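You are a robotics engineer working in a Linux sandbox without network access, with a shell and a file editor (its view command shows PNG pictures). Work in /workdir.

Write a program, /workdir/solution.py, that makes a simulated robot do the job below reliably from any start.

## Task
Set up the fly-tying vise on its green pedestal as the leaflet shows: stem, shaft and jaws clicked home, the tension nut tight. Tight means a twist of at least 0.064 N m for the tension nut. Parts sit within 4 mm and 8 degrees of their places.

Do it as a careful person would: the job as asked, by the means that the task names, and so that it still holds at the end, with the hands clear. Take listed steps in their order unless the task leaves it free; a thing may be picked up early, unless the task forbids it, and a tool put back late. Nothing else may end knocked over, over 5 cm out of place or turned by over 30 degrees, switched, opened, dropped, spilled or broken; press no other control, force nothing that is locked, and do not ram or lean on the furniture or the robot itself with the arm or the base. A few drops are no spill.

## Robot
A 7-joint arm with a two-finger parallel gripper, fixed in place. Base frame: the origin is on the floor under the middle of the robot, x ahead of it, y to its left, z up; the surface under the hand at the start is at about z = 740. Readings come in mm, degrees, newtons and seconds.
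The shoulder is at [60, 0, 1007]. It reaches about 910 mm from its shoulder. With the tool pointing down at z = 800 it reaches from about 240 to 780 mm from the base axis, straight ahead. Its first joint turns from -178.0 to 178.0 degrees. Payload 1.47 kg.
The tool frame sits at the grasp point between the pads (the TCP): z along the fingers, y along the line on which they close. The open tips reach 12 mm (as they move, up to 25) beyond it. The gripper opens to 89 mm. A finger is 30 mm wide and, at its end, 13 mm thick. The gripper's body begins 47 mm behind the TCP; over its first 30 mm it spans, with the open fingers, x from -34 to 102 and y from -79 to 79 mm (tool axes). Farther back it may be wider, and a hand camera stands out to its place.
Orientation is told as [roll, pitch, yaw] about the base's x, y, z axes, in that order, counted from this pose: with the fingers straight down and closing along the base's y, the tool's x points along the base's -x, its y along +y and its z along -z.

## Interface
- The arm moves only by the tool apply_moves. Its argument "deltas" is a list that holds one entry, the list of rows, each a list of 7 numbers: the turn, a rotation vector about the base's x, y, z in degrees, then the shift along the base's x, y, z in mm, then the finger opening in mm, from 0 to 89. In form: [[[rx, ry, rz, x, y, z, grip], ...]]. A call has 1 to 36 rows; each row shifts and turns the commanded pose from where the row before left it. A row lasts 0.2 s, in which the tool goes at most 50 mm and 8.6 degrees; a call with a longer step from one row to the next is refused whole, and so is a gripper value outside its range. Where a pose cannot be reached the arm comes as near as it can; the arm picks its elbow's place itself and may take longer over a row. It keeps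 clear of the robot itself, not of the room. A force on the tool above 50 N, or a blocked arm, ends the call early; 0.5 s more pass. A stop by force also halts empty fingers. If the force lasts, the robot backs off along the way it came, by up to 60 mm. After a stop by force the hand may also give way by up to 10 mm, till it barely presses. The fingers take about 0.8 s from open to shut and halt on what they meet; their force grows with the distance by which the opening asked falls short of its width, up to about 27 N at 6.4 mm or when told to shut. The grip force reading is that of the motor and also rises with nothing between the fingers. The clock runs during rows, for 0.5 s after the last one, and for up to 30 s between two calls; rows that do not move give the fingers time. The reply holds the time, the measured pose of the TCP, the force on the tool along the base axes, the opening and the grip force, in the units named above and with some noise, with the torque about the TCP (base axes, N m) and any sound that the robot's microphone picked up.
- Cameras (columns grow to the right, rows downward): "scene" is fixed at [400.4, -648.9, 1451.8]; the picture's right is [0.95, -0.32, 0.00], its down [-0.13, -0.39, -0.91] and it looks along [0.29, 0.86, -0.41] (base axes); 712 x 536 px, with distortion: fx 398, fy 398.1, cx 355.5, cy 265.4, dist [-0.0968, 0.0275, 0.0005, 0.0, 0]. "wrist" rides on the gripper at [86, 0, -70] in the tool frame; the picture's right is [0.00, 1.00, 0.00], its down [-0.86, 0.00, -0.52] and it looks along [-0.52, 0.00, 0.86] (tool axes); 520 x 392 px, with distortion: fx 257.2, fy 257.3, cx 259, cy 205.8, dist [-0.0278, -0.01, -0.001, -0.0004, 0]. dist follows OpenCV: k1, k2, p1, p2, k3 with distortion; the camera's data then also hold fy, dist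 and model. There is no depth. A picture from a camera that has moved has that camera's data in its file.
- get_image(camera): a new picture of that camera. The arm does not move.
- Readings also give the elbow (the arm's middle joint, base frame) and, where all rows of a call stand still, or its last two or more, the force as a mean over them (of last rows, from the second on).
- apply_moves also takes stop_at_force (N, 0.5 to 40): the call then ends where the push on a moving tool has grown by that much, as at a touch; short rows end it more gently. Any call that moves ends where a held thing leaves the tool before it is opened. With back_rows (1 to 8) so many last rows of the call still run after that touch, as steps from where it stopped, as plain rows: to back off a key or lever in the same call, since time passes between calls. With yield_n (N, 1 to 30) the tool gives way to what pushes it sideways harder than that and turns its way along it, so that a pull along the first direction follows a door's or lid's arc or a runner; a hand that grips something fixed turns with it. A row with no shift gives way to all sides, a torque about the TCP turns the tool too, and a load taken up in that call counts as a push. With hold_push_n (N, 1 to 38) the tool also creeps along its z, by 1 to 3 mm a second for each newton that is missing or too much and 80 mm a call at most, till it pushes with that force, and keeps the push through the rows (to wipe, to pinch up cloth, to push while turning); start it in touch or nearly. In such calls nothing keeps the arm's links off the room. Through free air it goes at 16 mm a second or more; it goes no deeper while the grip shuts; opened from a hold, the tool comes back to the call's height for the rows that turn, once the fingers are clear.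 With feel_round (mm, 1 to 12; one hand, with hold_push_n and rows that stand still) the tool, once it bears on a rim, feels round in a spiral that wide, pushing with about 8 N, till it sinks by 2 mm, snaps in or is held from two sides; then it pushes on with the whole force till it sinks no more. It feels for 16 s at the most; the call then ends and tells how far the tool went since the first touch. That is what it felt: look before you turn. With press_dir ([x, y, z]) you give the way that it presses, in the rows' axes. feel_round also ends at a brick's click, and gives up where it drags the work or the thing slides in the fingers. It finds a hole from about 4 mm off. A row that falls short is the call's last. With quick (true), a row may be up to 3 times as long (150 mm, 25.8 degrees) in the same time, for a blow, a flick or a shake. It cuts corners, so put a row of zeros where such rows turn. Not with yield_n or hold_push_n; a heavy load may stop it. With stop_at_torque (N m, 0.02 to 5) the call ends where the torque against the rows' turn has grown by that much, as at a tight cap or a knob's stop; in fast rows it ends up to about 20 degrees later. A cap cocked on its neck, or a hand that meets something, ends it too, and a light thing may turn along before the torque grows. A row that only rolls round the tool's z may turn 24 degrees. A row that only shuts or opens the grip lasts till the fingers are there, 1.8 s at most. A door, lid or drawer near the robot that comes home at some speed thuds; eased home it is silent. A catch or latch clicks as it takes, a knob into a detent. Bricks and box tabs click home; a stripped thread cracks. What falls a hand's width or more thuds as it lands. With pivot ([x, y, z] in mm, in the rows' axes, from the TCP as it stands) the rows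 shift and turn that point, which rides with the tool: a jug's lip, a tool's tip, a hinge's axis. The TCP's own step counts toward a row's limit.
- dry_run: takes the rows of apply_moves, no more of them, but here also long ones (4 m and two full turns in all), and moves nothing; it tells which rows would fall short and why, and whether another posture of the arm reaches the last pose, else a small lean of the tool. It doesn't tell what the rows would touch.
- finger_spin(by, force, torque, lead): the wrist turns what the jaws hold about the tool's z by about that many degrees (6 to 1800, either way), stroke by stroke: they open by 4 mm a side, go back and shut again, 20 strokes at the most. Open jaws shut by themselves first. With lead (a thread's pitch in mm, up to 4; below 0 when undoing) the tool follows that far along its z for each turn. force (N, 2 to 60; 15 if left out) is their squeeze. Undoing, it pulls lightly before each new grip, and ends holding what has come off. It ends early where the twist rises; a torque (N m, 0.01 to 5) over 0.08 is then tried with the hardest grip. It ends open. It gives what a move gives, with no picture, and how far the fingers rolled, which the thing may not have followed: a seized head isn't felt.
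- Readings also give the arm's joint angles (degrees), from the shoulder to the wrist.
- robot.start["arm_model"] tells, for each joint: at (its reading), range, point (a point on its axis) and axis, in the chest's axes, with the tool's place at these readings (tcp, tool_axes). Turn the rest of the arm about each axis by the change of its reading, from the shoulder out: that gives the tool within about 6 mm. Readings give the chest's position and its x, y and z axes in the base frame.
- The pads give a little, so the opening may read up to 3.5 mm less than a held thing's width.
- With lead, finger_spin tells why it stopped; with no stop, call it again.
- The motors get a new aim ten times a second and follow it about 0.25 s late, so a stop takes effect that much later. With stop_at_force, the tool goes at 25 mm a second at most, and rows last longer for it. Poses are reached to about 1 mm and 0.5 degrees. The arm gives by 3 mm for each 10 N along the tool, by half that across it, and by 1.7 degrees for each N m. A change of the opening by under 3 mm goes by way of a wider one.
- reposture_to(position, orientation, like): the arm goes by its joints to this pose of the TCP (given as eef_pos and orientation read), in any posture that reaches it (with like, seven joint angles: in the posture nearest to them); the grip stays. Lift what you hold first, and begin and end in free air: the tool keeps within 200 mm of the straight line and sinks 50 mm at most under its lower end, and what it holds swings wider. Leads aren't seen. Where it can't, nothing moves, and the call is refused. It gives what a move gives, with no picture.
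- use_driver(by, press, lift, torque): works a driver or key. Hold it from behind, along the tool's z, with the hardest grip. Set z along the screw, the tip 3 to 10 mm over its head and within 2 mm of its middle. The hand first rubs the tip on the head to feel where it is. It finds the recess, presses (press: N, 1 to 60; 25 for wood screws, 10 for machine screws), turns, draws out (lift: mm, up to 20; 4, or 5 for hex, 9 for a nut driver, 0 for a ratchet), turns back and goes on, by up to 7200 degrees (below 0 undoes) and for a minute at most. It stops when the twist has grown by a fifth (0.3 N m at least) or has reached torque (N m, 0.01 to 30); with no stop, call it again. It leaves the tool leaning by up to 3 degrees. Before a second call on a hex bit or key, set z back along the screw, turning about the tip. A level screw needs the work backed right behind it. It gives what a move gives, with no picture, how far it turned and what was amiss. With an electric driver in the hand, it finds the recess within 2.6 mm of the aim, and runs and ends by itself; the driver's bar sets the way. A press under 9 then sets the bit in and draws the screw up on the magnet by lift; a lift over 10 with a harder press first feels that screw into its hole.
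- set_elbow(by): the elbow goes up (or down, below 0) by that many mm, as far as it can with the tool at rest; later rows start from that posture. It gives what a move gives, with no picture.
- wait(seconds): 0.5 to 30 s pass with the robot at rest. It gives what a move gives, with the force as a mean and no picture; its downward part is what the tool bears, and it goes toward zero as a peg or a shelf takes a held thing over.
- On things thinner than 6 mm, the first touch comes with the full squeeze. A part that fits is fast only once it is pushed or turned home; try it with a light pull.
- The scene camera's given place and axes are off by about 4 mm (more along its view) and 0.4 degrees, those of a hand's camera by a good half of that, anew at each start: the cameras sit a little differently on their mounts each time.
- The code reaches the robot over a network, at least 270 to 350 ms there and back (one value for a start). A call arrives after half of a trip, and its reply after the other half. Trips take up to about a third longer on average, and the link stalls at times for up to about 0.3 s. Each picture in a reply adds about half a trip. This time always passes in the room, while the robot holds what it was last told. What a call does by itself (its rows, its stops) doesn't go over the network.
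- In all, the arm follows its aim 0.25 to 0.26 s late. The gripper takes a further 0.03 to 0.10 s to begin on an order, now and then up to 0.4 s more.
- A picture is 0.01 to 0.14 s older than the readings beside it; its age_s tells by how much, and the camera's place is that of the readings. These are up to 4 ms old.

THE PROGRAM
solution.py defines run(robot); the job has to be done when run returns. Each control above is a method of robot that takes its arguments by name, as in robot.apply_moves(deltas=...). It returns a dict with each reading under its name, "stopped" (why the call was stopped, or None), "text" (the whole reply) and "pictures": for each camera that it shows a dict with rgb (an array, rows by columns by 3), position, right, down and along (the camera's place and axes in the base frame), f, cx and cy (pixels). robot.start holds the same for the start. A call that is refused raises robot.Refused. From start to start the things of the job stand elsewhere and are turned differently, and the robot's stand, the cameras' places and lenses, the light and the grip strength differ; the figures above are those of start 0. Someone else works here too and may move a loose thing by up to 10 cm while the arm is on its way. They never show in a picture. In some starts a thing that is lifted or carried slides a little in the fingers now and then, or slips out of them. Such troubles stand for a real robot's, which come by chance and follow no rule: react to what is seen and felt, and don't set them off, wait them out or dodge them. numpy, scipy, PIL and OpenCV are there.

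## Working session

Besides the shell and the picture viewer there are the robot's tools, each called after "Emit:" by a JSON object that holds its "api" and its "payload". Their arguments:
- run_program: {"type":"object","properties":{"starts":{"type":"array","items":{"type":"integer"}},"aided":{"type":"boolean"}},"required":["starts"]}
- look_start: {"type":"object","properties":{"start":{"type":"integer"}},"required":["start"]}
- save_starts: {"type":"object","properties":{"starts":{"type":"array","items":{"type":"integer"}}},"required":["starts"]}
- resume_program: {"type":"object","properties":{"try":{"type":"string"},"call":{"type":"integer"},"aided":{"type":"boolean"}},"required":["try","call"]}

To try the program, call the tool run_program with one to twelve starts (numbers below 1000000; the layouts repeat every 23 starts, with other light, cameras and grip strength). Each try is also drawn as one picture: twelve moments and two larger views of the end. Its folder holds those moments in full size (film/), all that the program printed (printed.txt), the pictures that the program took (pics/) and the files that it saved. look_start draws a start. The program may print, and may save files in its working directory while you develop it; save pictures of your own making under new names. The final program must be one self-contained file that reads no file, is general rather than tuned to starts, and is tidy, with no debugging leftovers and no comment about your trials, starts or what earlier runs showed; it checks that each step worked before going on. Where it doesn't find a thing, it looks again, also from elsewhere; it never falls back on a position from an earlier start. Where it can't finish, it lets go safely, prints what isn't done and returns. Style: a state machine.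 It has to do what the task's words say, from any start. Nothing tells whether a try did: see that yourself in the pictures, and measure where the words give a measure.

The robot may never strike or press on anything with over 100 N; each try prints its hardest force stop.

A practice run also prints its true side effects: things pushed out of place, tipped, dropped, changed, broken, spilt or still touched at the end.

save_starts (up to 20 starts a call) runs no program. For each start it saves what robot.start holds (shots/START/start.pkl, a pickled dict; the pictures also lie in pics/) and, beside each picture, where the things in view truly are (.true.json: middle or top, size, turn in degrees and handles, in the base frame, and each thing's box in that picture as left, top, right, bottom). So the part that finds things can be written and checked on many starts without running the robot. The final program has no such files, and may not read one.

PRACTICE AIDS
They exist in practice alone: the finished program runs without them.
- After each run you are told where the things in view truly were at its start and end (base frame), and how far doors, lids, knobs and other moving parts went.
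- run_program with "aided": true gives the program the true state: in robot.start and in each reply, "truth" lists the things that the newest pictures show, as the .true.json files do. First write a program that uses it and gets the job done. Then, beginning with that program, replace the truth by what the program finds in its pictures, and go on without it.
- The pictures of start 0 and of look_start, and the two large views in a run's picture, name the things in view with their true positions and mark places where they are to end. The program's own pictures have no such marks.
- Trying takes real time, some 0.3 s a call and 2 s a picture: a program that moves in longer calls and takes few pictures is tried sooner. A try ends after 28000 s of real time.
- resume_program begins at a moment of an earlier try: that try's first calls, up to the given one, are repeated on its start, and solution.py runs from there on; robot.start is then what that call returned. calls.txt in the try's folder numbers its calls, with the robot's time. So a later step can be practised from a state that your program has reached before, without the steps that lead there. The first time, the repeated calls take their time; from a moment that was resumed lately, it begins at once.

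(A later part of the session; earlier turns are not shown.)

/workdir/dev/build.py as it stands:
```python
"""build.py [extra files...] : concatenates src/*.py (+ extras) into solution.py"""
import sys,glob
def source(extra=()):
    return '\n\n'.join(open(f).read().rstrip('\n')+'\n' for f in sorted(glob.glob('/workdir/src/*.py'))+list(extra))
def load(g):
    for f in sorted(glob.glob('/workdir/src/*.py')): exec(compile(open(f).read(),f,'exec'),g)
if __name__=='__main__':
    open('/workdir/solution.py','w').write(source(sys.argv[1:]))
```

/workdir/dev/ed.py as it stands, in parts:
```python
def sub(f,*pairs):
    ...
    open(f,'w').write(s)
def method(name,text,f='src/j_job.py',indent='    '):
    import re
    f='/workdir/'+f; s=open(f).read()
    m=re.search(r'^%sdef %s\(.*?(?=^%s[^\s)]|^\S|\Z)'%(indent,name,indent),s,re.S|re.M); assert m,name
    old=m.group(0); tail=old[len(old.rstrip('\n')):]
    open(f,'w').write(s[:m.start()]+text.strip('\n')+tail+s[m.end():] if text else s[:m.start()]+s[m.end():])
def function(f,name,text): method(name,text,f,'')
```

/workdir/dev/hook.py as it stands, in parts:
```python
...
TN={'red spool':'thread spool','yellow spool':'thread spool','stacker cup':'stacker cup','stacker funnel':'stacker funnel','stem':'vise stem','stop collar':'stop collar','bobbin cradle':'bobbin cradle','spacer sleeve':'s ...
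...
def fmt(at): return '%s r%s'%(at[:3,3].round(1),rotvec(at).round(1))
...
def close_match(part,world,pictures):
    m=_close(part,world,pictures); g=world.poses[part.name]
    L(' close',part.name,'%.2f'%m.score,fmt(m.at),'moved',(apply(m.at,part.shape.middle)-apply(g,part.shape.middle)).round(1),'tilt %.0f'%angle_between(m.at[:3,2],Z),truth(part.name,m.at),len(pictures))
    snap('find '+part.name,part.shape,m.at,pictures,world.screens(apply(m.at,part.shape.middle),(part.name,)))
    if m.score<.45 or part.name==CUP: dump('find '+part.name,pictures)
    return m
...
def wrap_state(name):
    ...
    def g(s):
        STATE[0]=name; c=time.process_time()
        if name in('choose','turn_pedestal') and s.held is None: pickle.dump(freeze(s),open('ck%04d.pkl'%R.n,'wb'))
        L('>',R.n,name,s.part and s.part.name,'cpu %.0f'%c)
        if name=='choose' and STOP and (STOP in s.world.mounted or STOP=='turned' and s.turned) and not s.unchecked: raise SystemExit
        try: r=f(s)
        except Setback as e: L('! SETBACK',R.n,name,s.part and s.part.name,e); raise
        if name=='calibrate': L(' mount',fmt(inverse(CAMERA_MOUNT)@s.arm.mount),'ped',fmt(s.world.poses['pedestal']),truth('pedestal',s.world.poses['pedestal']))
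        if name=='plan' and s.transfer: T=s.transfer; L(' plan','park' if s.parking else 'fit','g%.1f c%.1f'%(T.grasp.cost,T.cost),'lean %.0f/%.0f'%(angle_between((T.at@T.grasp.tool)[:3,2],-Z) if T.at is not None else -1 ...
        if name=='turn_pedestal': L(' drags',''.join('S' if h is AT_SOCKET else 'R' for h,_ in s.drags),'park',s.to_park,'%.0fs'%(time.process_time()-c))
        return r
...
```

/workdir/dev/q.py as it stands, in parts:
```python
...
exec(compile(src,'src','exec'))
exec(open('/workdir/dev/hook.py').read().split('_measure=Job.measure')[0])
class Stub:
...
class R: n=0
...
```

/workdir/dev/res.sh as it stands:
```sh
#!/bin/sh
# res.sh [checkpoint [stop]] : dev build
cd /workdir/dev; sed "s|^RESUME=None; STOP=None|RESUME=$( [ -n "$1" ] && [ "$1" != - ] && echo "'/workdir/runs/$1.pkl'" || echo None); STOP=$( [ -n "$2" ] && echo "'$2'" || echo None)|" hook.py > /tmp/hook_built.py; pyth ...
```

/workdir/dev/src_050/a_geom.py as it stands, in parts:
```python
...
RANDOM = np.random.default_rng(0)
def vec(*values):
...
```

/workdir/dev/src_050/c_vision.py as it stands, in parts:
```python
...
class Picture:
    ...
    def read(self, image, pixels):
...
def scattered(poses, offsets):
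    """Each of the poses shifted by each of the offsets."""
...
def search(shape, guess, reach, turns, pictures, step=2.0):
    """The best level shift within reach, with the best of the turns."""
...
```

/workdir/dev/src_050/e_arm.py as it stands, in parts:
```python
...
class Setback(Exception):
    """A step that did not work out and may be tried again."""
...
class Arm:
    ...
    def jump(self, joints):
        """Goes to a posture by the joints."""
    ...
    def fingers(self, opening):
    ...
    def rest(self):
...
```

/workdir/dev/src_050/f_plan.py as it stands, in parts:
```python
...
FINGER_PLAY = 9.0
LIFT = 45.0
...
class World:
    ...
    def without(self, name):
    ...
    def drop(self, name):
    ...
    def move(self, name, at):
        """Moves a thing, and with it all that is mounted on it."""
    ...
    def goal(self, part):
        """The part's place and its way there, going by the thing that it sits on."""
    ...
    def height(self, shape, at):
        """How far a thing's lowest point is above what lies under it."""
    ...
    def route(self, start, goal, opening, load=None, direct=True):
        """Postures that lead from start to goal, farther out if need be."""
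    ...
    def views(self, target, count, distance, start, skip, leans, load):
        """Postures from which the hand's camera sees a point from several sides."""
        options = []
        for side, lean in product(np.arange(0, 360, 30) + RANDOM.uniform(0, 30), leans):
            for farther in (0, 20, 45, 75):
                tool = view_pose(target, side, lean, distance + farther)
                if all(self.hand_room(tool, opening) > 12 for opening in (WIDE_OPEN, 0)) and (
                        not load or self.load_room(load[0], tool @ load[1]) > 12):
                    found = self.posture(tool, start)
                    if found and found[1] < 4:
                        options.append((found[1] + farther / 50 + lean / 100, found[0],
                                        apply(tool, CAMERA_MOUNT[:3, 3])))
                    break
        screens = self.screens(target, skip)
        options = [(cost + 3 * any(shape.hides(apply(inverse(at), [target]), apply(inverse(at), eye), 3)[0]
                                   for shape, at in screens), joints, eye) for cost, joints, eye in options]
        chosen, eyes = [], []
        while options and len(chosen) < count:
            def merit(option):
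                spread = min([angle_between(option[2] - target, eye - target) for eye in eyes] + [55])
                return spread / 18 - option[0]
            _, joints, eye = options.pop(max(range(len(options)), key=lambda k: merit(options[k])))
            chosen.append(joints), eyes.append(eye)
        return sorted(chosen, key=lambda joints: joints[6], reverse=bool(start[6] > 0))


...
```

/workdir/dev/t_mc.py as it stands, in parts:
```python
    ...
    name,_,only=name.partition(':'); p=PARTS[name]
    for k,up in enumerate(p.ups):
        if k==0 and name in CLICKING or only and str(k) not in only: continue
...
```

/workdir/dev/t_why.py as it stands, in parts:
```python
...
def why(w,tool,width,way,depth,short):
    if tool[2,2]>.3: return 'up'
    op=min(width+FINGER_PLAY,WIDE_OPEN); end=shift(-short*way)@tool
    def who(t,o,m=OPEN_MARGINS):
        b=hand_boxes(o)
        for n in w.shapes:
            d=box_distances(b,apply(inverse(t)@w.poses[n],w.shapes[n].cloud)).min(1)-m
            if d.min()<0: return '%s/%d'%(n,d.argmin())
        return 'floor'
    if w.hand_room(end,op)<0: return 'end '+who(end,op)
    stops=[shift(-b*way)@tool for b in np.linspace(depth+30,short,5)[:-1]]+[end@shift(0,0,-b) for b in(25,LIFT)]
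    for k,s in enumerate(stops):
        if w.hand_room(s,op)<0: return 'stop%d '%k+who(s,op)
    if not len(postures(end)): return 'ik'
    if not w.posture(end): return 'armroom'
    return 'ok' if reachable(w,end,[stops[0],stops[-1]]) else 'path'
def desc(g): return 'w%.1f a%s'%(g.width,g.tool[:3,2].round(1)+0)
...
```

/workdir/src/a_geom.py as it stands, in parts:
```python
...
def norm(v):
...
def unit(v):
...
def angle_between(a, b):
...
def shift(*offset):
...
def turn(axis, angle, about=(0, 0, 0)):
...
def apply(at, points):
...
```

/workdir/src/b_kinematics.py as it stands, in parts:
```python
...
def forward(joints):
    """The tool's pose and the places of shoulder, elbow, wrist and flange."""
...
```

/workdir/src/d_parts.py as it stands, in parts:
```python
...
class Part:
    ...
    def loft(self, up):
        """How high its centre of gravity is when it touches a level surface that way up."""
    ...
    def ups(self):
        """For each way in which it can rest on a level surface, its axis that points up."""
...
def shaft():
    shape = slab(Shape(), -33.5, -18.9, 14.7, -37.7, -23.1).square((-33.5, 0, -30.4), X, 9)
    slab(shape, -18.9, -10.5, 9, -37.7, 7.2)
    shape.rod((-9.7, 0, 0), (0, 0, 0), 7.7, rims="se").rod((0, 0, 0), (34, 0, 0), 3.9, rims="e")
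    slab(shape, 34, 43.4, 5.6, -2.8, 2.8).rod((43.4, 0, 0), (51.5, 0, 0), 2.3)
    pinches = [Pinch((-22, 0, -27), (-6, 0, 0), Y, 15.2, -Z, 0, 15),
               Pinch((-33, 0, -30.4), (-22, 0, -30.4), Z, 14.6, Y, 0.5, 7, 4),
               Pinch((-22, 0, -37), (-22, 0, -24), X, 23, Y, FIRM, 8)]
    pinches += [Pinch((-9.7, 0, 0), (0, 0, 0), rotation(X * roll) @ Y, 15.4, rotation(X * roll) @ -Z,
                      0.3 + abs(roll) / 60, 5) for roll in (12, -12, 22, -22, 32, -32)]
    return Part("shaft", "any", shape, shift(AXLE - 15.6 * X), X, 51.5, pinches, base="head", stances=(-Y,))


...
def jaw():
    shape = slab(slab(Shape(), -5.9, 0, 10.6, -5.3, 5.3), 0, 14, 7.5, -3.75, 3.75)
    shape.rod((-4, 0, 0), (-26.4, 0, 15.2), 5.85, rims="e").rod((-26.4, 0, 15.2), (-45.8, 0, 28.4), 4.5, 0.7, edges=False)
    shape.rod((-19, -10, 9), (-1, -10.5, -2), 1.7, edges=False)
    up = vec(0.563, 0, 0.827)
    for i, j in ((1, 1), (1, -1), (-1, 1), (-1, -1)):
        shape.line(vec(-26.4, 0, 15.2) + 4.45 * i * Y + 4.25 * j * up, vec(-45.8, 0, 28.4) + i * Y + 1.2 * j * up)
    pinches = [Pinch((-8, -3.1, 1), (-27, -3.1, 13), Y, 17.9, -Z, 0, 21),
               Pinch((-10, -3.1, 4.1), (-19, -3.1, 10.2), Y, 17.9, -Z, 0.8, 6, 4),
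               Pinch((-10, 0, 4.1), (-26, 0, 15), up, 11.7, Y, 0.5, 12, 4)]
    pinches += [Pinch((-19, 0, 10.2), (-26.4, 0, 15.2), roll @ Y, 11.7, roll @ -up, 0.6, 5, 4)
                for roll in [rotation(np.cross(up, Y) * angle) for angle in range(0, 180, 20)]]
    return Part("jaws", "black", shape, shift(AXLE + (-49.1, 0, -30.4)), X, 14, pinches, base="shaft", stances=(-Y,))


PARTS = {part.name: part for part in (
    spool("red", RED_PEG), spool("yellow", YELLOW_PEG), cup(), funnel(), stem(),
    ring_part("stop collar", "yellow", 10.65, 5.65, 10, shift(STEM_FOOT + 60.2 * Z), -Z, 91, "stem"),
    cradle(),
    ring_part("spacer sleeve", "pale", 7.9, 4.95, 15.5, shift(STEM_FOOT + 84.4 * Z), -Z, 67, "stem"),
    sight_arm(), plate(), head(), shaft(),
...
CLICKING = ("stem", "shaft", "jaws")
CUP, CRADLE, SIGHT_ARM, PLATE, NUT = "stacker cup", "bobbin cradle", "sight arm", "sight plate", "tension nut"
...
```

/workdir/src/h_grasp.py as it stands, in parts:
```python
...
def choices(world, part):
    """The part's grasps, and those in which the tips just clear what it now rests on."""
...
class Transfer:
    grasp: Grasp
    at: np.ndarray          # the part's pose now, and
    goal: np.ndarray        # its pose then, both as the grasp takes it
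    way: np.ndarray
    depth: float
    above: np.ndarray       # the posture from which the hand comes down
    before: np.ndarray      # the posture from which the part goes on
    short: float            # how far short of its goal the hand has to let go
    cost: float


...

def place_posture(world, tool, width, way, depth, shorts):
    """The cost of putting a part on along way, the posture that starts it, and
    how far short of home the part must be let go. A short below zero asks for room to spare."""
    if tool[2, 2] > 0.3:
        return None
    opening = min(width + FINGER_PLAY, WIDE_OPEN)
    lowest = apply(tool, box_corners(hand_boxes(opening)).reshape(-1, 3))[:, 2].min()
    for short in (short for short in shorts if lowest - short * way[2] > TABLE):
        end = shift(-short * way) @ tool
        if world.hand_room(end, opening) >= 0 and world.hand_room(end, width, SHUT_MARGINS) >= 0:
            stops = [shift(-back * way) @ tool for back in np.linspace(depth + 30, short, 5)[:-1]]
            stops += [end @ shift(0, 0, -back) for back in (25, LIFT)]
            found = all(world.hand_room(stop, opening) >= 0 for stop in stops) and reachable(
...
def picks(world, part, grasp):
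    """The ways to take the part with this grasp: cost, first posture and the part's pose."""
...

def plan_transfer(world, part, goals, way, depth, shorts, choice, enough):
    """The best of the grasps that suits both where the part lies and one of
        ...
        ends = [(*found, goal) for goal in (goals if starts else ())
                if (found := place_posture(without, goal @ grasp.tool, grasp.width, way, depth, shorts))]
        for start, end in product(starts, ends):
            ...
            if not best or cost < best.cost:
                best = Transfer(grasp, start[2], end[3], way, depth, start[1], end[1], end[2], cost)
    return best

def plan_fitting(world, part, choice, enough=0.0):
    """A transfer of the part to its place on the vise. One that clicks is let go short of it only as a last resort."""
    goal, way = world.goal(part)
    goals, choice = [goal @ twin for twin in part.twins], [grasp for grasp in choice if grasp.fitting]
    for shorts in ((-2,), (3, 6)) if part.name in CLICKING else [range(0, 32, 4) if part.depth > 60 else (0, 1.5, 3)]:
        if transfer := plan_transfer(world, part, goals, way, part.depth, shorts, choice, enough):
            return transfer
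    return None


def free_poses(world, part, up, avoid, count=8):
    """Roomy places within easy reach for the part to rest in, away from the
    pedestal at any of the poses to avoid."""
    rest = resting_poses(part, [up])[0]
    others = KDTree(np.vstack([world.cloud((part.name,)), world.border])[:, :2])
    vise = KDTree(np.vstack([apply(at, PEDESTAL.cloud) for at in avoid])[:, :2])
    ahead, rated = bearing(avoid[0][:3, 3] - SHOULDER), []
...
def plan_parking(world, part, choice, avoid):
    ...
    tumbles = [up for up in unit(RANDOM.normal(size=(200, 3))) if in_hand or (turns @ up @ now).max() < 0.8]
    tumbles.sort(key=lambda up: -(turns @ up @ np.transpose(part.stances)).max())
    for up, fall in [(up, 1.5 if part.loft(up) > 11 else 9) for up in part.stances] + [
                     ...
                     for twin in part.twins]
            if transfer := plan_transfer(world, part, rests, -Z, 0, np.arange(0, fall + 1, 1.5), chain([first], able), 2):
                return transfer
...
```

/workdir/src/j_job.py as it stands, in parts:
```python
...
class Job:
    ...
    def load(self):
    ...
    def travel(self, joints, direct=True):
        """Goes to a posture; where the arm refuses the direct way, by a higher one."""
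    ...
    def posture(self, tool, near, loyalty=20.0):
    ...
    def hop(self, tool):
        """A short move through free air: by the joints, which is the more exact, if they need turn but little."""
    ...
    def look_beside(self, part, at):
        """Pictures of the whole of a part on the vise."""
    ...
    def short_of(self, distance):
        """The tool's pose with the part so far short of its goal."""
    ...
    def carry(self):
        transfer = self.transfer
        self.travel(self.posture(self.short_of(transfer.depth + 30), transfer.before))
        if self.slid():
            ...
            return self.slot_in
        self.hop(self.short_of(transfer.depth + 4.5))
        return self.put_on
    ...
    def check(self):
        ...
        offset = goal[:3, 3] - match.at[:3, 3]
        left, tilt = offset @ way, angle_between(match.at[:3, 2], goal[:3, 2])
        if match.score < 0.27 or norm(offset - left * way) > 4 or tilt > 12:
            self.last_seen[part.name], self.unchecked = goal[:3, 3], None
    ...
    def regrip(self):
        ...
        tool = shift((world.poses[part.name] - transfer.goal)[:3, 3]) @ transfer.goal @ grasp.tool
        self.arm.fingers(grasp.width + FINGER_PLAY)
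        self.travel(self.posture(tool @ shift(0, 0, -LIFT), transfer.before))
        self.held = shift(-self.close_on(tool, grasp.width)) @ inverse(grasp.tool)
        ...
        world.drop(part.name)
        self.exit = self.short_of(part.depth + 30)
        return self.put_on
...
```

```bash
cd /workdir/dev; export OMP_NUM_THREADS=1; python t_why.py shaft -2 14.6; python t_why.py jaws -2 11.7 | grep -v "ok in 0" | head -40;  python t_why.py jaws -2 11.7 | grep "a\[.* 1\. " ; python t_why.py "sight plate" 0 84.5
```

```text
w14.6 a[ 0. -1.  0.] ok in 0/5 {'end sight arm/5': 25, 'end sight arm/4': 25}
w14.6 a[ 0.5 -0.9  0. ] ok in 0/5 {'end sight arm/7': 10}
w14.6 a[ 0.9 -0.5  0. ] ok in 0/5 {'end bobbin cradle/9': 65, 'end bobbin cradle/7': 33, 'end bobbin cradle/8': 32}
w14.6 a[-0.1  1.   0. ] ok in 0/5 {'stop0 bobbin cradle/3': 10, 'stop0 bobbin cradle/1': 7, 'stop0 bobbin cradle/0': 5, 'stop0 bobbin cradle/2': 5}
w14.6 a[-0.2  1.   0. ] ok in 0/5 {'stop0 bobbin cradle/0': 8, 'stop0 bobbin cradle/2': 8, 'stop0 bobbin cradle/3': 7, 'stop0 bobbin cradle/1': 4}
w14.6 a[-0.3  1.   0. ] ok in 0/5 {'stop0 bobbin cradle/0': 13, 'stop0 bobbin cradle/2': 13, 'stop0 bobbin cradle/3': 2, 'stop0 bobbin cradle/1': 2}
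w14.6 a[-0.4  0.9  0. ] ok in 0/5 {'stop0 bobbin cradle/0': 13, 'stop0 bobbin cradle/2': 13, 'stop0 bobbin cradle/3': 2, 'stop0 bobbin cradle/1': 2}
w14.6 a[0. 1. 0.] ok in 0/5 {'stop0 bobbin cradle/3': 12, 'stop0 bobbin cradle/1': 10, 'stop0 bobbin cradle/0': 8, 'stop0 bobbin cradle/2': 6}
w14.6 a[0.1 1.  0. ] ok in 0/5 {'stop0 bobbin cradle/3': 15, 'stop0 bobbin cradle/1': 11, 'stop0 bobbin cradle/0': 5, 'stop0 bobbin cradle/2': 5}
w14.6 a[0.2 1.  0. ] ok in 0/5 {'stop0 bobbin cradle/3': 12, 'stop0 bobbin cradle/1': 12, 'stop0 bobbin cradle/0': 4, 'stop0 bobbin cradle/2': 4}
w14.6 a[0.3 1.  0. ] ok in 0/5 {'stop0 bobbin cradle/3': 15, 'stop0 bobbin cradle/1': 15, 'stop0 leaflet/7': 5, 'stop0 leaflet/9': 3}
w14.6 a[0.4 0.9 0. ] ok in 0/5 {'stop0 bobbin cradle/3': 11, 'stop0 bobbin cradle/1': 11, 'stop0 leaflet/7': 6, 'stop0 bobbin cradle/4': 1}
w14.6 a[0.5 0.8 0. ] ok in 0/5 {'stop0 bobbin cradle/3': 4, 'stop0 bobbin cradle/1': 4, 'stop0 leaflet/7': 2}
w14.6 a[0.7 0.7 0. ] ok in 0/5 {'end bobbin cradle/9': 15, 'stop0 bobbin cradle/1': 9, 'stop0 bobbin cradle/3': 3, 'stop0 leaflet/7': 3}
w14.6 a[0.9 0.5 0. ] ok in 0/5 {'end bobbin cradle/9': 61, 'end bobbin cradle/7': 38, 'end bobbin cradle/8': 31}
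w14.6 a[1.  0.3 0. ] ok in 0/5 {'end bobbin cradle/7': 100}
w14.6 a[1. 0. 0.] ok in 0/5 {'end bobbin cradle/7': 150}
w11.7 a[ 0.3  0.9 -0.4] ok in 2/5 {'path': 26, 'stop0 bobbin cradle/1': 26, 'stop0 bobbin cradle/3': 26, 'ok': 26}
w11.7 a[ 0.4  0.  -0.9] ok in 5/5 {'ok': 64, 'stop0 bobbin cradle/0': 14, 'stop0 bobbin cradle/2': 14, 'path': 12}
w11.7 a[ 0.5  0.8 -0.3] ok in 3/5 {'stop0 bobbin cradle/5': 38, 'stop0 bobbin cradle/4': 38, 'end shaft/0': 30, 'end shaft/2': 30}
w11.7 a[ 0.5  0.9 -0.2] ok in 2/5 {'stop0 bobbin cradle/1': 41, 'stop0 bobbin cradle/3': 41, 'ik': 18, 'path': 10}
w11.7 a[ 0.5 -0.2 -0.9] ok in 1/5 {'end sight plate/4': 47, 'end sight plate/5': 47, 'stop0 bobbin cradle/1': 8, 'stop0 bobbin cradle/3': 8}
w11.7 a[ 0.6  0.7 -0.4] ok in 3/5 {'end bobbin cradle/7': 156, 'end shaft/0': 29, 'end shaft/2': 29, 'stop0 bobbin cradle/5': 21}
w11.7 a[ 0.7  0.  -0.8] ok in 4/5 {'ok': 32, 'stop0 bobbin cradle/0': 17, 'stop0 bobbin cradle/2': 17, 'path': 16}
w11.7 a[-0.2  1.   0.2] ok in 1/5 {'ik': 40, 'end shaft/0': 15, 'end shaft/2': 15, 'path': 14}
w11.7 a[-0.3  0.  -1. ] ok in 1/5 {'end crank/9': 15, 'stop0 bobbin cradle/0': 9, 'stop0 bobbin cradle/2': 5, 'ok': 1}
w11.7 a[-0.3  0.9  0.2] ok in 2/5 {'ik': 46, 'ok': 30, 'end shaft/0': 20, 'end shaft/2': 20}
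w11.7 a[-0.3  0.9 -0.4] ok in 1/5 {'stop0 bobbin cradle/0': 16, 'stop0 bobbin cradle/2': 16, 'stop0 bobbin cradle/1': 6, 'stop0 bobbin cradle/3': 6}
w11.7 a[-0.4  0.  -0.9] ok in 4/5 {'end crank/9': 15, 'stop0 bobbin cradle/0': 7, 'ok': 4, 'stop0 bobbin cradle/2': 4}
w11.7 a[-0.5  0.9  0.2] ok in 2/5 {'ok': 23, 'stop0 stem/9': 14, 'stop0 bobbin cradle/2': 13, 'ik': 11}
w11.7 a[0.7 0.8 0.1] ok in 1/5 {'end bobbin cradle/7': 52, 'end bobbin cradle/6': 24, 'stop0 bobbin cradle/1': 22, 'stop0 bobbin cradle/3': 22}
w11.7 a[ 0.1  1.  -0.1] ok in 0/5 {'ik': 46, 'path': 30, 'stop0 bobbin cradle/3': 22, 'stop0 bobbin cradle/1': 22}
w11.7 a[ 0.2  1.  -0.2] ok in 0/5 {'path': 36, 'ik': 26, 'stop0 bobbin cradle/3': 24, 'stop0 bobbin cradle/1': 24}
w11.7 a[ 1.   0.  -0.1] ok in 0/5 {'end bobbin cradle/6': 42, 'end bobbin cradle/7': 18}
w11.7 a[ 1.   0.2 -0.1] ok in 0/5 {'end bobbin cradle/7': 8, 'end bobbin cradle/6': 2}
w11.7 a[ 1.  -0.2  0.2] ok in 0/5 {'end bobbin cradle/7': 46, 'end bobbin cradle/6': 14}
w11.7 a[ 1.  -0.2 -0.1] ok in 0/5 {'end bobbin cradle/7': 78, 'end bobbin cradle/6': 42}
w11.7 a[-0.1  1.   0. ] ok in 0/5 {'ik': 86, 'path': 18, 'stop0 bobbin cradle/3': 8, 'stop0 bobbin cradle/1': 8}
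w11.7 a[-0.1  1.   0.1] ok in 0/5 {'ik': 74, 'path': 18, 'stop0 bobbin cradle/3': 8, 'stop0 bobbin cradle/1': 8}
w11.7 a[-0.1  1.  -0.1] ok in 0/5 {'ik': 64, 'path': 26, 'stop0 bobbin cradle/0': 24, 'stop0 bobbin cradle/2': 24}
w11.7 a[-0.2  1.   0.2] ok in 1/5 {'ik': 40, 'end shaft/0': 15, 'end shaft/2': 15, 'path': 14}
w11.7 a[0. 1. 0.] ok in 0/5 {'ik': 50, 'stop0 bobbin cradle/3': 11, 'stop0 bobbin cradle/1': 11, 'path': 8}
w11.7 a[0.1 1.  0. ] ok in 0/5 {'ik': 70, 'stop0 bobbin cradle/3': 17, 'stop0 bobbin cradle/1': 17, 'path': 16}
w11.7 a[0.1 1.  0.1] ok in 0/5 {'ik': 56, 'stop0 bobbin cradle/1': 37, 'stop0 bobbin cradle/3': 37, 'stop0 bobbin cradle/0': 19}
w84.5 a[ 0.   0.3 -1. ] ok in 5/5 {'ok': 58, 'end bobbin cradle/5': 36, 'path': 10, 'end bobbin cradle/2': 1}
w84.5 a[ 0.   0.5 -0.9] ok in 5/5 {'end bobbin cradle/5': 29, 'ok': 24, 'end bobbin cradle/7': 22}
w84.5 a[ 0.   0.7 -0.7] ok in 0/5 {'end bobbin cradle/7': 40, 'end bobbin cradle/5': 5}
w84.5 a[ 0.   0.8 -0.5] ok in 0/5 {'end bobbin cradle/7': 39, 'end bobbin cradle/6': 6}
w84.5 a[ 0.   0.9 -0.4] ok in 0/5 {'end bobbin cradle/6': 31, 'end bobbin cradle/7': 14}
w84.5 a[ 0.   1.  -0.1] ok in 0/5 {'end bobbin cradle/7': 29, 'end bobbin cradle/6': 12, 'end bobbin cradle/5': 4}
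w84.5 a[ 0.   1.  -0.2] ok in 0/5 {'end bobbin cradle/6': 24, 'end bobbin cradle/7': 20, 'end bobbin cradle/5': 1}
w84.5 a[ 0.   1.  -0.3] ok in 0/5 {'end bobbin cradle/6': 44, 'end bobbin cradle/7': 1}
w84.5 a[ 0.  -0.5  0.9] ok in 0/5 {'up': 75}
w84.5 a[ 0.  -0.5 -0.9] ok in 5/5 {'ok': 70, 'stop2 bobbin cradle/2': 4, 'path': 1}
w84.5 a[ 0.  -0.9  0.5] ok in 0/5 {'up': 45}
w84.5 a[ 0.  -0.9 -0.5] ok in 1/5 {'ik': 27, 'ok': 9, 'path': 6, 'armroom': 3}
w84.5 a[ 0.  0. -1.] ok in 4/5 {'ok': 59, 'path': 15, 'end bobbin cradle/5': 1}
w84.5 a[ 0. -1.  0.] ok in 1/5 {'armroom': 12, 'ik': 12, 'ok': 6}
w84.5 a[0.  0.3 1. ] ok in 0/5 {'up': 105}
w84.5 a[0.  0.5 0.9] ok in 0/5 {'up': 75}
w84.5 a[0.  0.7 0.7] ok in 0/5 {'up': 45}
w84.5 a[0.  0.8 0.5] ok in 0/5 {'up': 45}
w84.5 a[0.  0.9 0.4] ok in 0/5 {'up': 45}
w84.5 a[0.  1.  0.1] ok in 0/5 {'end bobbin cradle/7': 29, 'end bobbin cradle/5': 16}
w84.5 a[0.  1.  0.2] ok in 0/5 {'end bobbin cradle/7': 24, 'end bobbin cradle/5': 21}
w84.5 a[0.  1.  0.3] ok in 0/5 {'end stacker funnel/8': 27, 'end bobbin cradle/7': 12, 'end bobbin cradle/5': 6}
w84.5 a[0. 0. 1.] ok in 0/5 {'up': 75}
w84.5 a[0. 1. 0.] ok in 0/5 {'end bobbin cradle/7': 27, 'end bobbin cradle/5': 3}
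```

```bash
cd /workdir/dev; grep -n "depth" ../src/i_drag.py ../src/h_grasp.py ../src/j_job.py | cut -c1-170; cat > /tmp/e4.py <<'E'
exec(open('ed.py').read())
sub('src/h_grasp.py',
"    depth: float\n    above","    lead: float             # from so far off it goes straight along way\n    above",
"def place_posture(world, tool, width, way, depth, shorts):","def place_posture(world, tool, width, way, lead, shorts):",
"np.linspace(depth + 30, short, 5)","np.linspace(lead, short, 5)",
"def plan_transfer(world, part, goals, way, depth, shorts, choice, enough):","def plan_transfer(world, part, goals, way, lead, shorts, choice, enough):",
"grasp.width, way, depth, shorts))]","grasp.width, way, lead, shorts))]",
"end[3], way, depth, start[1]","end[3], way, lead, start[1]",
"rests, -Z, 0, np.arange","rests, -Z, fall + 30, np.arange")
function('src/h_grasp.py','plan_fitting','''
def plan_fitting(world, part, choice, enough=0.0):
    """A transfer of the part to its place on the vise. Only as a last resort is one that
    clicks let go short of it, or the shaft put in on its side, to swing down by itself."""
    (goal, way), choice = world.goal(part), [grasp for grasp in choice if grasp.fitting]
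    options = [(part.twins, range(0, 32, 4) if part.depth > 60 else (0, 1.5, 3))]
    if part.name in CLICKING:
        options = [(part.twins, (-2,)), (part.twins, (3, 6))]
    if part.name == "shaft":
        options.append(([turn(X, 90), turn(X, -90)], range(12, 28, 3)))
    lead = part.depth + (14 if part.name in ("shaft", "jaws") else 30)
    for turns, shorts in options:
        if transfer := plan_transfer(world, part, [goal @ each for each in turns], way, lead, shorts, choice, enough):
            return transfer
    return None
''')
sub('src/h_grasp.py',"    tumbles.sort(key=lambda up: -(turns @ up @ np.transpose(part.stances)).max())","    tumbles.sort(key=lambda up: RANDOM.uniform(0, 0.4) - (turns @ up @ np.transpose(part.stances)).max())")
sub('src/j_job.py',
"self.short_of(transfer.depth + 30), transfer.before","self.short_of(transfer.lead), transfer.before",
"self.hop(self.short_of(transfer.depth + 4.5))","self.hop(self.short_of(self.part.depth + 4.5))",
"self.exit = self.short_of(part.depth + 30)","self.exit = self.short_of(transfer.lead)",
"""        goal, way = world.goal(part)
        for swings in ((0,), range(0, 360, 3) if part.base == "stem" and part.spins == 1 else (0,)):
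            pictures += self.look_beside(part, goal)
            line = scattered([goal @ turn(Z, angle) for angle in swings],""",
"""        goal, way = world.goal(part)
        axis, swinging = way @ goal[:3, :3], part.name in (CRADLE, SIGHT_ARM, "head", "shaft")
        for swings in ((0,), range(0, 360, 3) if swinging else (0,)):
            pictures += self.look_beside(part, goal)
            line = scattered([goal @ turn(axis, angle) for angle in swings],""",
"angle_between(match.at[:3, 2], goal[:3, 2])\n","angle_between(match.at[:3, :3] @ axis, way)\n",
"""        self.arm.fingers(grasp.width + FINGER_PLAY)
        self.travel(self.posture(tool @ shift(0, 0, -LIFT), transfer.before))""",
"""        swing = angle_between(world.poses[part.name][:3, 2], transfer.goal[:3, 2]) * (part.name == "shaft")
        self.arm.fingers(grasp.width + FINGER_PLAY + min(swing, 30))
        self.travel(self.posture(tool @ shift(0, 0, -LIFT), transfer.before))""")
sub('src/d_parts.py',
"0.3 + abs(roll) / 60, 5) for roll in (12, -12, 22, -22, 32, -32)]","0.3 + abs(roll) / 120, 5, 6 if abs(roll) > 45 else -1.2) for roll in (12, -12, 22, -22, 32, -32, 90, -90)]",
'base="head", stances=(-Y,))','base="head", stances=(-Y, Y))',
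'base="shaft", stances=(-Y,))','base="shaft", stances=(unit(up + 0.4 * Y),))')
sub('dev/t_why.py',"np.linspace(depth+30,short,5)","np.linspace(depth+14,short,5)")
sub('dev/t_mc.py',"for k,up in enumerate(p.ups):","for k,up in enumerate([Z]+sorted(p.ups[1:],key=lambda u:-u[2]-p.loft(u)/1000)):")
E
python /tmp/e4.py; sed -i 's/0.3 + abs(roll) \/ 120, 5, 6 if/0.3 + abs(roll) \/ 60, 5, 6 if/' ../src/d_parts.py; grep -n "plan_transfer\|place_posture" ../src/*.py | cut -c1-150
```

```text
../src/h_grasp.py:79:    depth: float
../src/h_grasp.py:111:def place_posture(world, tool, width, way, depth, shorts):
../src/h_grasp.py:121:            stops = [shift(-back * way) @ tool for back in np.linspace(depth + 30, short, 5)[:-1]]
../src/h_grasp.py:149:def plan_transfer(world, part, goals, way, depth, shorts, choice, enough):
../src/h_grasp.py:159:                if (found := place_posture(without, goal @ grasp.tool, grasp.width, way, depth, shorts))]
../src/h_grasp.py:163:                best = Transfer(grasp, start[2], end[3], way, depth, start[1], end[1], end[2], cost)
../src/h_grasp.py:171:    for shorts in ((-2,), (3, 6)) if part.name in CLICKING else [range(0, 32, 4) if part.depth > 60 else (0, 1.5, 3)]:
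../src/h_grasp.py:172:        if transfer := plan_transfer(world, part, goals, way, part.depth, shorts, choice, enough):
../src/j_job.py:177:        picture tells little of depth, so it is taken to slide a way that it has hung."""
../src/j_job.py:316:            entry = cloud[np.linalg.norm(cloud - goal[:3, 3] + part.depth * way, axis=1).argmin()]
../src/j_job.py:420:        self.travel(self.posture(self.short_of(transfer.depth + 30), transfer.before))
../src/j_job.py:428:        self.hop(self.short_of(transfer.depth + 4.5))
../src/j_job.py:468:        arm, way, rim = self.arm, self.transfer.way, self.part.depth
../src/j_job.py:480:            arm.move(shift(-(self.part.depth + 6) * way) @ arm.aim, 2, 5)
../src/j_job.py:485:        depth = self.held
../src/j_job.py:492:            self.hop(shift(goal[:3, 3] - way * ((goal - arm.tool @ depth)[:3, 3] @ way)) @ pose(
../src/j_job.py:493:                axes=frame(way, arm.tool[:3, 0])) @ shift(-depth[:3, 3]))
../src/j_job.py:522:                             -np.outer(np.arange(0, part.depth + 8, 1.5), way))
../src/j_job.py:560:        self.exit = self.short_of(part.depth + 30)
../src/h_grasp.py:111:def place_posture(world, tool, width, way, lead, shorts):
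../src/h_grasp.py:149:def plan_transfer(world, part, goals, way, lead, shorts, choice, enough):
../src/h_grasp.py:159:                if (found := place_posture(without, goal @ grasp.tool, grasp.width, way, lead, shorts))]
../src/h_grasp.py:178:        if transfer := plan_transfer(world, part, [goal @ each for each in turns], way, lead, shorts, choice, enough):
../src/h_grasp.py:216:            if transfer := plan_transfer(world, part, rests, -Z, fall + 30, np.arange(0, fall + 1, 1.5), chain([first], able), 2
```

```bash
cd /workdir/dev; export OMP_NUM_THREADS=1; sed -i 's/0.3 + abs(roll) \/ 60, 5, 6 if abs(roll) > 45 else -1.2) for roll/0.3 + min(abs(roll), 45) \/ 60, 5) for roll/' ../src/d_parts.py; rm /tmp/mc_*pkl
(timeout 400 python t_mc.py 5 shaft head > /tmp/a.txt 2>&1 &); timeout 400 python t_mc.py 4 jaws:2469 "sight arm:2" crank:5; sleep 2; cat /tmp/a.txt
```

```text
jaws 2 [0.6 0.3 0.7] SPPPPP? PPPPPP? PPPPPP? PPPPPP? (71s)
jaws 4 [-0.  -1.  -0.1] P!hand has SP!hand has F PPPPPP? (78s)
jaws 6 [-0.3  0.7 -0.7] PPPPPP? PPPPPP? SPPPPP? PPPPPP? (50s)
jaws 9 [-0.4 -0.  -0.9] SPPPPP? SPPPPP? PPPPPP? PPPPPP? (60s)
sight arm 2 [0.4 0.9 0. ] PF PF !hand has PF (24s)
crank 5 [-0.  1. -0.] !hand has !hand has !hand has !hand has (16s)
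shaft 1 [-0.5  0.   0.9] F F F F F (34s)
shaft 2 [0. 1. 0.] f Pf Sf f f (19s)
shaft 3 [ 0. -1.  0.] F F f !hand has f (5s)
shaft 4 [ 0.9 -0.  -0.4] Pf !hand has BPPf PF Pf (53s)
shaft 5 [-0.   0.1 -1. ] PF Pf Pf PF Pf (15s)
head 0 [0. 0. 1.] F F F F F (2s)
head 1 [-0.1 -1.   0.1] F F !hand has F F (6s)
head 2 [-0.1  1.   0.1] !hand has PF !hand has PF F (6s)
head 3 [-1. -0.  0.] PPF PF PF !hand has PF (10s)
head 4 [ 1.  0. -0.] F F F F F (1s)
head 5 [-0.1  0.2 -1. ] PPF PF PPF !hand has PF (12s)
head 6 [-0.1 -0.2 -1. ] PPF !hand has PF PF PF (14s)
```

```bash
cd /workdir/dev; export OMP_NUM_THREADS=1; python t_pick.py /tmp/mc_jaws_2_[23].pkl /tmp/mc_shaft*pkl /tmp/mc_head*pkl /tmp/mc_sight*pkl | cut -c1-190; cat > /tmp/j.py <<'E'
exec(open('t_pick.py').read().split("\nif __name__")[0])
p=PARTS['jaws']; w=load('/tmp/mc_jaws_2_2.pkl')[0].world; wo=w.without('jaws'); goal,way=w.goal(p); res={}
for g in choices(w,p):
    if picks(w,p,g): res.setdefault(desc(g),Counter())[(g.fitting,why(wo,goal@g.tool,g.width,way,p.depth,-2),why(wo,goal@g.tool,g.width,way,p.depth,6))]+=1
for k in sorted(res): print(k,[(a,b) for a,b in res[k].most_common(2)])
E
python /tmp/j.py | cut -c1-200
```

```text
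/tmp/mc_jaws_2_2.pkl can_lift True h 0.0 [539. 197. 756.] [0.57 0.35 0.75]
   17.9 {'head board/7': 421, 'head board/4': 230, 'head board/5': 227, 'head board/2': 112, 'head board/0': 112, 'head board/1': 55}
   11.7 {'floor/0': 105, 'floor/2': 105, 'head board/7': 91, 'head board/1': 37, 'head board/3': 37, 'jaws/2': 36}
/tmp/mc_jaws_2_3.pkl can_lift True h 0.0 [569. 186. 756.] [0.57 0.35 0.75]
   17.9 {'head board/7': 409, 'head board/1': 244, 'head board/9': 195, 'head board/3': 158, 'head board/4': 76, 'head board/5': 70}
   11.7 {'head board/1': 120, 'head board/3': 96, 'head board/7': 93, 'head board/9': 91, 'floor/2': 61, 'floor/0': 46}
/tmp/mc_shaft_3_4.pkl can_lift False h 0.0 [ 741. -295.  748.] [ 0.   -1.    0.01]
   14.6 {'leaflet/7': 64, 'head board/7': 56, 'leaflet/6': 25, 'head board/9': 17, 'head board/8': 2}
   15.4 {'leaflet/7': 102, 'shaft/0': 18, 'leaflet/9': 15, 'shaft/2': 15, 'floor/9': 13, 'floor/8': 10}
   23 {'leaflet/7': 249, 'head board/7': 135, 'head board/9': 96, 'leaflet/9': 88, 'head board/8': 33, 'leaflet/4': 29}
/tmp/mc_shaft_4_2.pkl can_lift True h 0.0 [288. 303. 791.] [ 0.9   0.   -0.43]
   15.2 {'pedestal/7': 199, 'pedestal/2': 73, 'pedestal/0': 73, 'bobbin cradle/7': 34, 'pedestal/3': 27, 'pedestal/1': 27}
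   14.6 {'pedestal/1': 11, 'pedestal/3': 11, 'pedestal/7': 10, 'pedestal/4': 5, 'pedestal/5': 5}
   15.4 {'pedestal/7': 485, 'stem/7': 321, 'pedestal/4': 270, 'pedestal/9': 214, 'pedestal/5': 202, 'pedestal/0': 139}
/tmp/mc_head_1_3.pkl can_lift True h 0.0 [564. -25. 767.] [-0.08 -0.99  0.1 ]
   29.3 {'pedestal/7': 338, 'pedestal/0': 120, 'pedestal/2': 120, 'stacker cup/7': 33, 'pedestal/9': 29, 'stem/7': 23}
   16.8 {'pedestal/5': 77, 'pedestal/4': 77, 'pedestal/7': 30, 'pedestal/3': 24, 'pedestal/1': 24, 'pedestal/2': 8}
/tmp/mc_head_2_1.pkl can_lift True h 0.0 [820. 153. 751.] [-0.08  0.99  0.1 ]
   29.3 {'head board/2': 152, 'head board/4': 137, 'head board/5': 137, 'head board/0': 131, 'head board/7': 90, 'head board/1': 48}
   16.8 {'head board/7': 194, 'head board/2': 32, 'head board/0': 26, 'head board/9': 12, 'head board/8': 2}
/tmp/mc_head_2_3.pkl can_lift False h 0.0 [424. 449. 767.] [-0.08  0.99  0.1 ]
   29.3 {'pedestal/7': 258, 'pedestal/2': 112, 'pedestal/0': 112, 'pedestal/5': 66, 'pedestal/4': 66, 'pedestal/1': 60}
   16.8 {'pedestal/1': 59, 'pedestal/3': 59, 'pedestal/0': 53, 'pedestal/2': 53, 'leaflet/7': 18, 'stem/8': 6}
/tmp/mc_head_3_4.pkl can_lift True h 0.0 [592. 344. 755.] [-1.  0.  0.]
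   21.7 {'pedestal/6': 40, 'pedestal/5': 24, 'pedestal/4': 24, 'floor/0': 10, 'floor/9': 10, 'floor/8': 4}
   16.8 {'leaflet/7': 179, 'floor/0': 116, 'floor/9': 98, 'sight arm/6': 28, 'ik': 25, 'floor/8': 14}
/tmp/mc_head_5_4.pkl can_lift False h 0.0 [596. -20. 776.] [-0.08  0.19 -0.98]
   29.3 {'pedestal/0': 102, 'pedestal/2': 94, 'pedestal/7': 37, 'pedestal/9': 28, 'bobbin cradle/7': 18, 'bobbin cradle/6': 18}
   21.7 {'pedestal/2': 27, 'pedestal/0': 25, 'pedestal/5': 5, 'pedestal/4': 5, 'pedestal/3': 3, 'pedestal/1': 3}
   16.8 {'bobbin cradle/7': 408, 'stem/6': 333, 'bobbin cradle/4': 143, 'bobbin cradle/5': 120, 'stem/7': 105, 'bobbin cradle/6': 73}
/tmp/mc_head_6_2.pkl can_lift False h 0.0 [414. 194. 776.] [-0.08 -0.19 -0.98]
   29.3 {'pedestal/0': 91, 'pedestal/2': 91, 'pedestal/7': 53, 'stem/7': 20, 'bobbin cradle/7': 14, 'pedestal/6': 12}
   21.7 {'pedestal/0': 16, 'pedestal/2': 16, 'pedestal/9': 11, 'pedestal/5': 8, 'pedestal/1': 6, 'pedestal/3': 6}
   16.8 {'bobbin cradle/7': 451, 'stem/6': 137, 'bobbin cradle/9': 125, 'bobbin cradle/5': 112, 'stacker funnel/5': 103, 'stacker funnel/4': 92}
/tmp/mc_sight_arm_2_3.pkl can_lift True h 0.0 [157. 766. 747.] [0.4  0.92 0.  ]
   19.7 {'stem board/7': 617, 'floor/9': 211, 'floor/2': 198, 'floor/0': 104, 'stem board/4': 90, 'stem board/5': 90}
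   20.4 {'ik': 121, 'floor/9': 105, 'floor/0': 83, 'floor/8': 57}
w11.7 a[-0.1 -0.3 -0.9] [((np.True_, 'end sight plate/4', 'end sight plate/4'), 1), ((np.True_, 'end sight plate/5', 'end sight plate/5'), 1)]
w11.7 a[-0.5 -0.3 -0.8] [((True, 'end sight plate/4', 'end sight plate/4'), 2), ((True, 'end sight plate/5', 'end sight plate/5'), 2)]
w11.7 a[-0.6 -0.3 -0.7] [((np.True_, 'end sight plate/4', 'end sight plate/4'), 3), ((np.True_, 'end sight plate/5', 'end sight plate/5'), 3)]
w11.7 a[-0.7 -0.3 -0.6] [((np.True_, 'end sight plate/4', 'end sight plate/4'), 3), ((np.True_, 'end sight plate/5', 'end sight plate/5'), 3)]
w11.7 a[-0.7 -0.3 -0.7] [((np.True_, 'end sight plate/4', 'end sight plate/4'), 3), ((np.True_, 'end sight plate/5', 'end sight plate/5'), 3)]
w11.7 a[-0.8 -0.3 -0.5] [((np.True_, 'end sight plate/4', 'end sight plate/4'), 3), ((np.True_, 'end sight plate/5', 'end sight plate/5'), 3)]
w11.7 a[-0.9 -0.3 -0.3] [((True, 'end stem/7', 'end stem/7'), 4)]
```

```bash
cd /workdir/dev; cat > /tmp/sl.py <<'E'
import glob,re
for f in sorted(glob.glob('/workdir/runs/0[45]*/log.txt')):
    L=open(f).read().split('\n')
    for i,l in enumerate(L):
        if 'SETBACK' in l and 'slipped' in l:
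            j=i
            while j>0 and not re.match(r'> \d+ (take|regrip)',L[j]): j-=1
            ev=[(m.group(1),float(m.group(2)),[round(float(x)) for x in m.group(3).split(',')],m.group(4)) for x in L[j:i] if (m:=re.search(r'\d+ (\w+) .* t ([\d.]+) \[([^\]]*)\] F .* op ([\d.]+)',x))]
            k=max(n for n,x in enumerate([x for x in L[j:i] if re.search(r' t [\d.]+ \[',x)]) if 'n: 1, grip: 0.0' in x)
            print(f.split('/')[-2],l[10:38],'|',ev[k][2],' '.join('%s+%.0fs z%d op%s'%(e[0][:3],e[1]-ev[k][1],e[2][2],e[3]) for e in ev[k+1:][-4:]),ev[-1][2][:2])
E
python /tmp/sl.py | cut -c1-220
```

```text
041_start10 245 carry stacker cup it sli | [307, -249, 775] app+5s z821 op18.6 rep+6s z829 op0.0 [513, -147]
042_start12 575 carry sight arm it slipp | [250, 560, 774] app+5s z819 op18.7 rep+6s z868 op17.1 rep+7s z873 op0.0 [254, 559]
042_start4 1317 put_on sight plate it s | [435, 171, 942] rep+112s z1020 op2.4 rep+114s z970 op2.4 rep+116s z956 op0.0 app+117s z946 op0.0 [430, 173]
047_start14 208 carry stacker funnel it  | [575, -58, 789] app+4s z836 op22.0 rep+7s z868 op22.0 rep+10s z843 op0.1 [431, 212]
047_start14 735 carry sight arm it slipp | [183, 428, 773] app+5s z818 op18.3 rep+8s z915 op0.0 [301, 379]
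047_start15 171 take stacker cup it slip | [483, 180, 778] app+4s z811 op0.2 [482, 180]
047_start15 260 take stacker funnel it s | [351, 198, 792] app+4s z818 op0.2 [351, 197]
047_start15 849 take head it slipped out | [730, 225, 798] app+3s z825 op0.1 [731, 223]
048_start18 212 carry stacker funnel it  | [395, 175, 792] app+5s z834 op20.2 rep+7s z865 op0.0 [462, 329]
048_start18 276 carry stacker funnel it  | [436, 302, 767] rep+7s z839 op20.2 rep+9s z824 op20.2 rep+10s z808 op20.0 rep+12s z810 op0.0 [544, 403]
048_start19 395 take bobbin cradle it sl | [69, 672, 770] app+4s z797 op0.0 [69, 671]
048_start19 714 take head it slipped out | [539, 325, 800] app+3s z816 op0.0 [538, 325]
048_start20 654 carry sight arm it slipp | [341, 237, 774] app+5s z818 op18.7 rep+6s z869 op18.7 rep+7s z929 op18.7 rep+10s z962 op0.0 [546, -22]
048_start21 905 take crank it slipped ou | [403, -389, 770] app+5s z814 op0.3 [404, -388]
050_start4 305 take stop collar it slip | [187, 661, 766] app+5s z808 op0.1 [185, 660]
050_start4 403 carry washer it slipped  | [774, 170, 777] rep+7s z868 op19.9 rep+9s z898 op18.3 rep+11s z907 op18.3 rep+13s z846 op0.0 [103, 580]
```

```bash
cd /workdir/dev; cp x_drop.py x_drop_old.py; cat > x_drop.py <<'E'
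import resource
START=int(os.getcwd().split('start')[-1]); DICE=np.random.default_rng(START)
HARD={'sight plate':1,'jaws':1,'shaft':.9,'head':.6,'crank':.6,'tension nut':.6,'washer':.4,'stem':.5,'bobbin cradle':.4,'sight arm':.4}
TO_DROP={n for n in PARTS if DICE.random()<HARD.get(n,.2)}
def tr(name):
    return [(t['centre'],t.get('size')) for t in R.last if t['name']==TN[name]]
_carry=Job.carry
def carry(s):
    name=s.part.name
    if name in TO_DROP and not s.parking:
        TO_DROP.discard(name); arm=s.arm
        if DICE.random()<.4: arm.move(shift(-DICE.uniform(0,25)*Z)@arm.aim,3,8); f=0
        else:
            goal=s.posture(s.short_of(s.transfer.lead),s.transfer.before)
            stops=[arm.joints]+s.world.route(arm.joints,goal,arm.opening,s.load); f=DICE.uniform(.05,.9)
            tcp=np.array([forward(j)[0][:3,3] for j in stops]); d=np.r_[0,np.cumsum(np.linalg.norm(np.diff(tcp,axis=0),axis=1)+30)]
            k=np.searchsorted(d,f*d[-1]); mid=stops[k-1]+(stops[k]-stops[k-1])*(f*d[-1]-d[k-1])/(d[k]-d[k-1])
            for j in stops[1:k]+[mid]: arm.jump(j)
            s.exit=None
        L('DROP',R.n,name,'f %.2f'%f,'from',apply(arm.tool@s.held,s.part.shape.middle).round())
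        with suppress(Setback): arm.fingers(min(89,arm.opening+12))
        arm.rest()
        with suppress(Setback): arm.fingers(0)
        raise Setback('dropped on purpose')
    return _carry(s)
Job.carry=carry
_give=Job.give_up
def give_up(s):
    L('GIVEUP',R.n,s.part and s.part.name,tr(s.part.name) if s.part else ''); print('GIVEUP',s.part and s.part.name)
    if s.part and not s.load and s.part.name not in('stem','head','shaft','jaws','stop collar','sight arm') and s.part.name not in s.world.mounted:
        for n in [s.part.name]+(['stacker funnel'] if s.part.name==CUP else []):
            s.world.drop(n); PARTS.pop(n,None); s.to_review=[x for x in s.to_review if x!=n]
        s.unchecked=None; s.to_park=[]; s.part=None
        return s.choose
    return _give(s)
Job.give_up=give_up
_run=run
def run(robot):
    L('TO_DROP',sorted(TO_DROP)); _run(robot); print('MB',resource.getrusage(0).ru_maxrss//1024)
E
cat > /tmp/e5.py <<'E'
exec(open('ed.py').read())
sub('dev/hook.py',"""    if m.score<.45 or part.name==CUP: dump""","""    if m.score<.45 or part.name==CUP or part.name in world.handled: dump""",
"""'tilt %.0f'%angle_between(m.at[:3,2],Z),truth""","""'up',m.at[2,:3].round(2),'h %.1f'%world.without(part.name).height(part.shape,m.at),truth""",
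"""fmt(T.grasp.tool),'%.0fs'""","""fmt(T.grasp.tool),'up',T.goal[2,:3].round(1),'%.0fs'""",
"""        if name=='turn_pedestal': L(""","""        if name=='plan' and r==s.slide: L(' stroke',s.stroke[2].round(),'%.0fs'%(time.process_time()-c))
        if name=='turn_pedestal': L(""")
E
python /tmp/e5.py; grep -n "def views" -A3 ../src/f_plan.py; OMP_NUM_THREADS=1 python - <<'E'
exec(open('q.py').read())
import glob
J=load('050_start5/ck1296.pkl')[0] if glob.glob('/workdir/runs/050_start5/ck1296.pkl') else load(sorted(glob.glob('/workdir/runs/050_start5/ck13*'))[0])[0]
w=J.world; p=PARTS['stacker funnel']; t=apply(w.poses[p.name],p.shape.middle); print(t, w.poses['leaflet'][:3,3])
for leans in ((15,35,55),(0,15,35,55,70)):
  for d in (110,170,230):
    print(leans,d,len(w.views(t,3,d,vec(40,10,0,90,0,80,0),(p.name,),leans,None)))
E
```

```text
197:    def views(self, target, count, distance, start, skip, leans, load):
198-        """Postures from which the hand's camera sees a point from several sides."""
199-        options = []
200-        for side, lean in product(np.arange(0, 360, 30) + RANDOM.uniform(0, 30), leans):
[549.62 426.38 782.2 ] [564.67 631.15 740.  ]
(15, 35, 55) 110 0
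(15, 35, 55) 170 3
(15, 35, 55) 230 3
(0, 15, 35, 55, 70) 110 3
(0, 15, 35, 55, 70) 170 3
(0, 15, 35, 55, 70) 230 3
```

```bash
cd /workdir/dev; sed -i 's/for farther in (0, 20, 45, 75):/for farther in (0, 20, 45, 75, 110, 150):/' ../src/f_plan.py; W=200 ./v.sh 050_start2 "^> 12[12][0-9] check sight plate" 14;  ./res.sh; python build.py /tmp/hook_built.py x_drop.py; python -c "import ast;ast.parse(open('../solution.py').read())"
```

```text
RESUME=None; STOP=None
```

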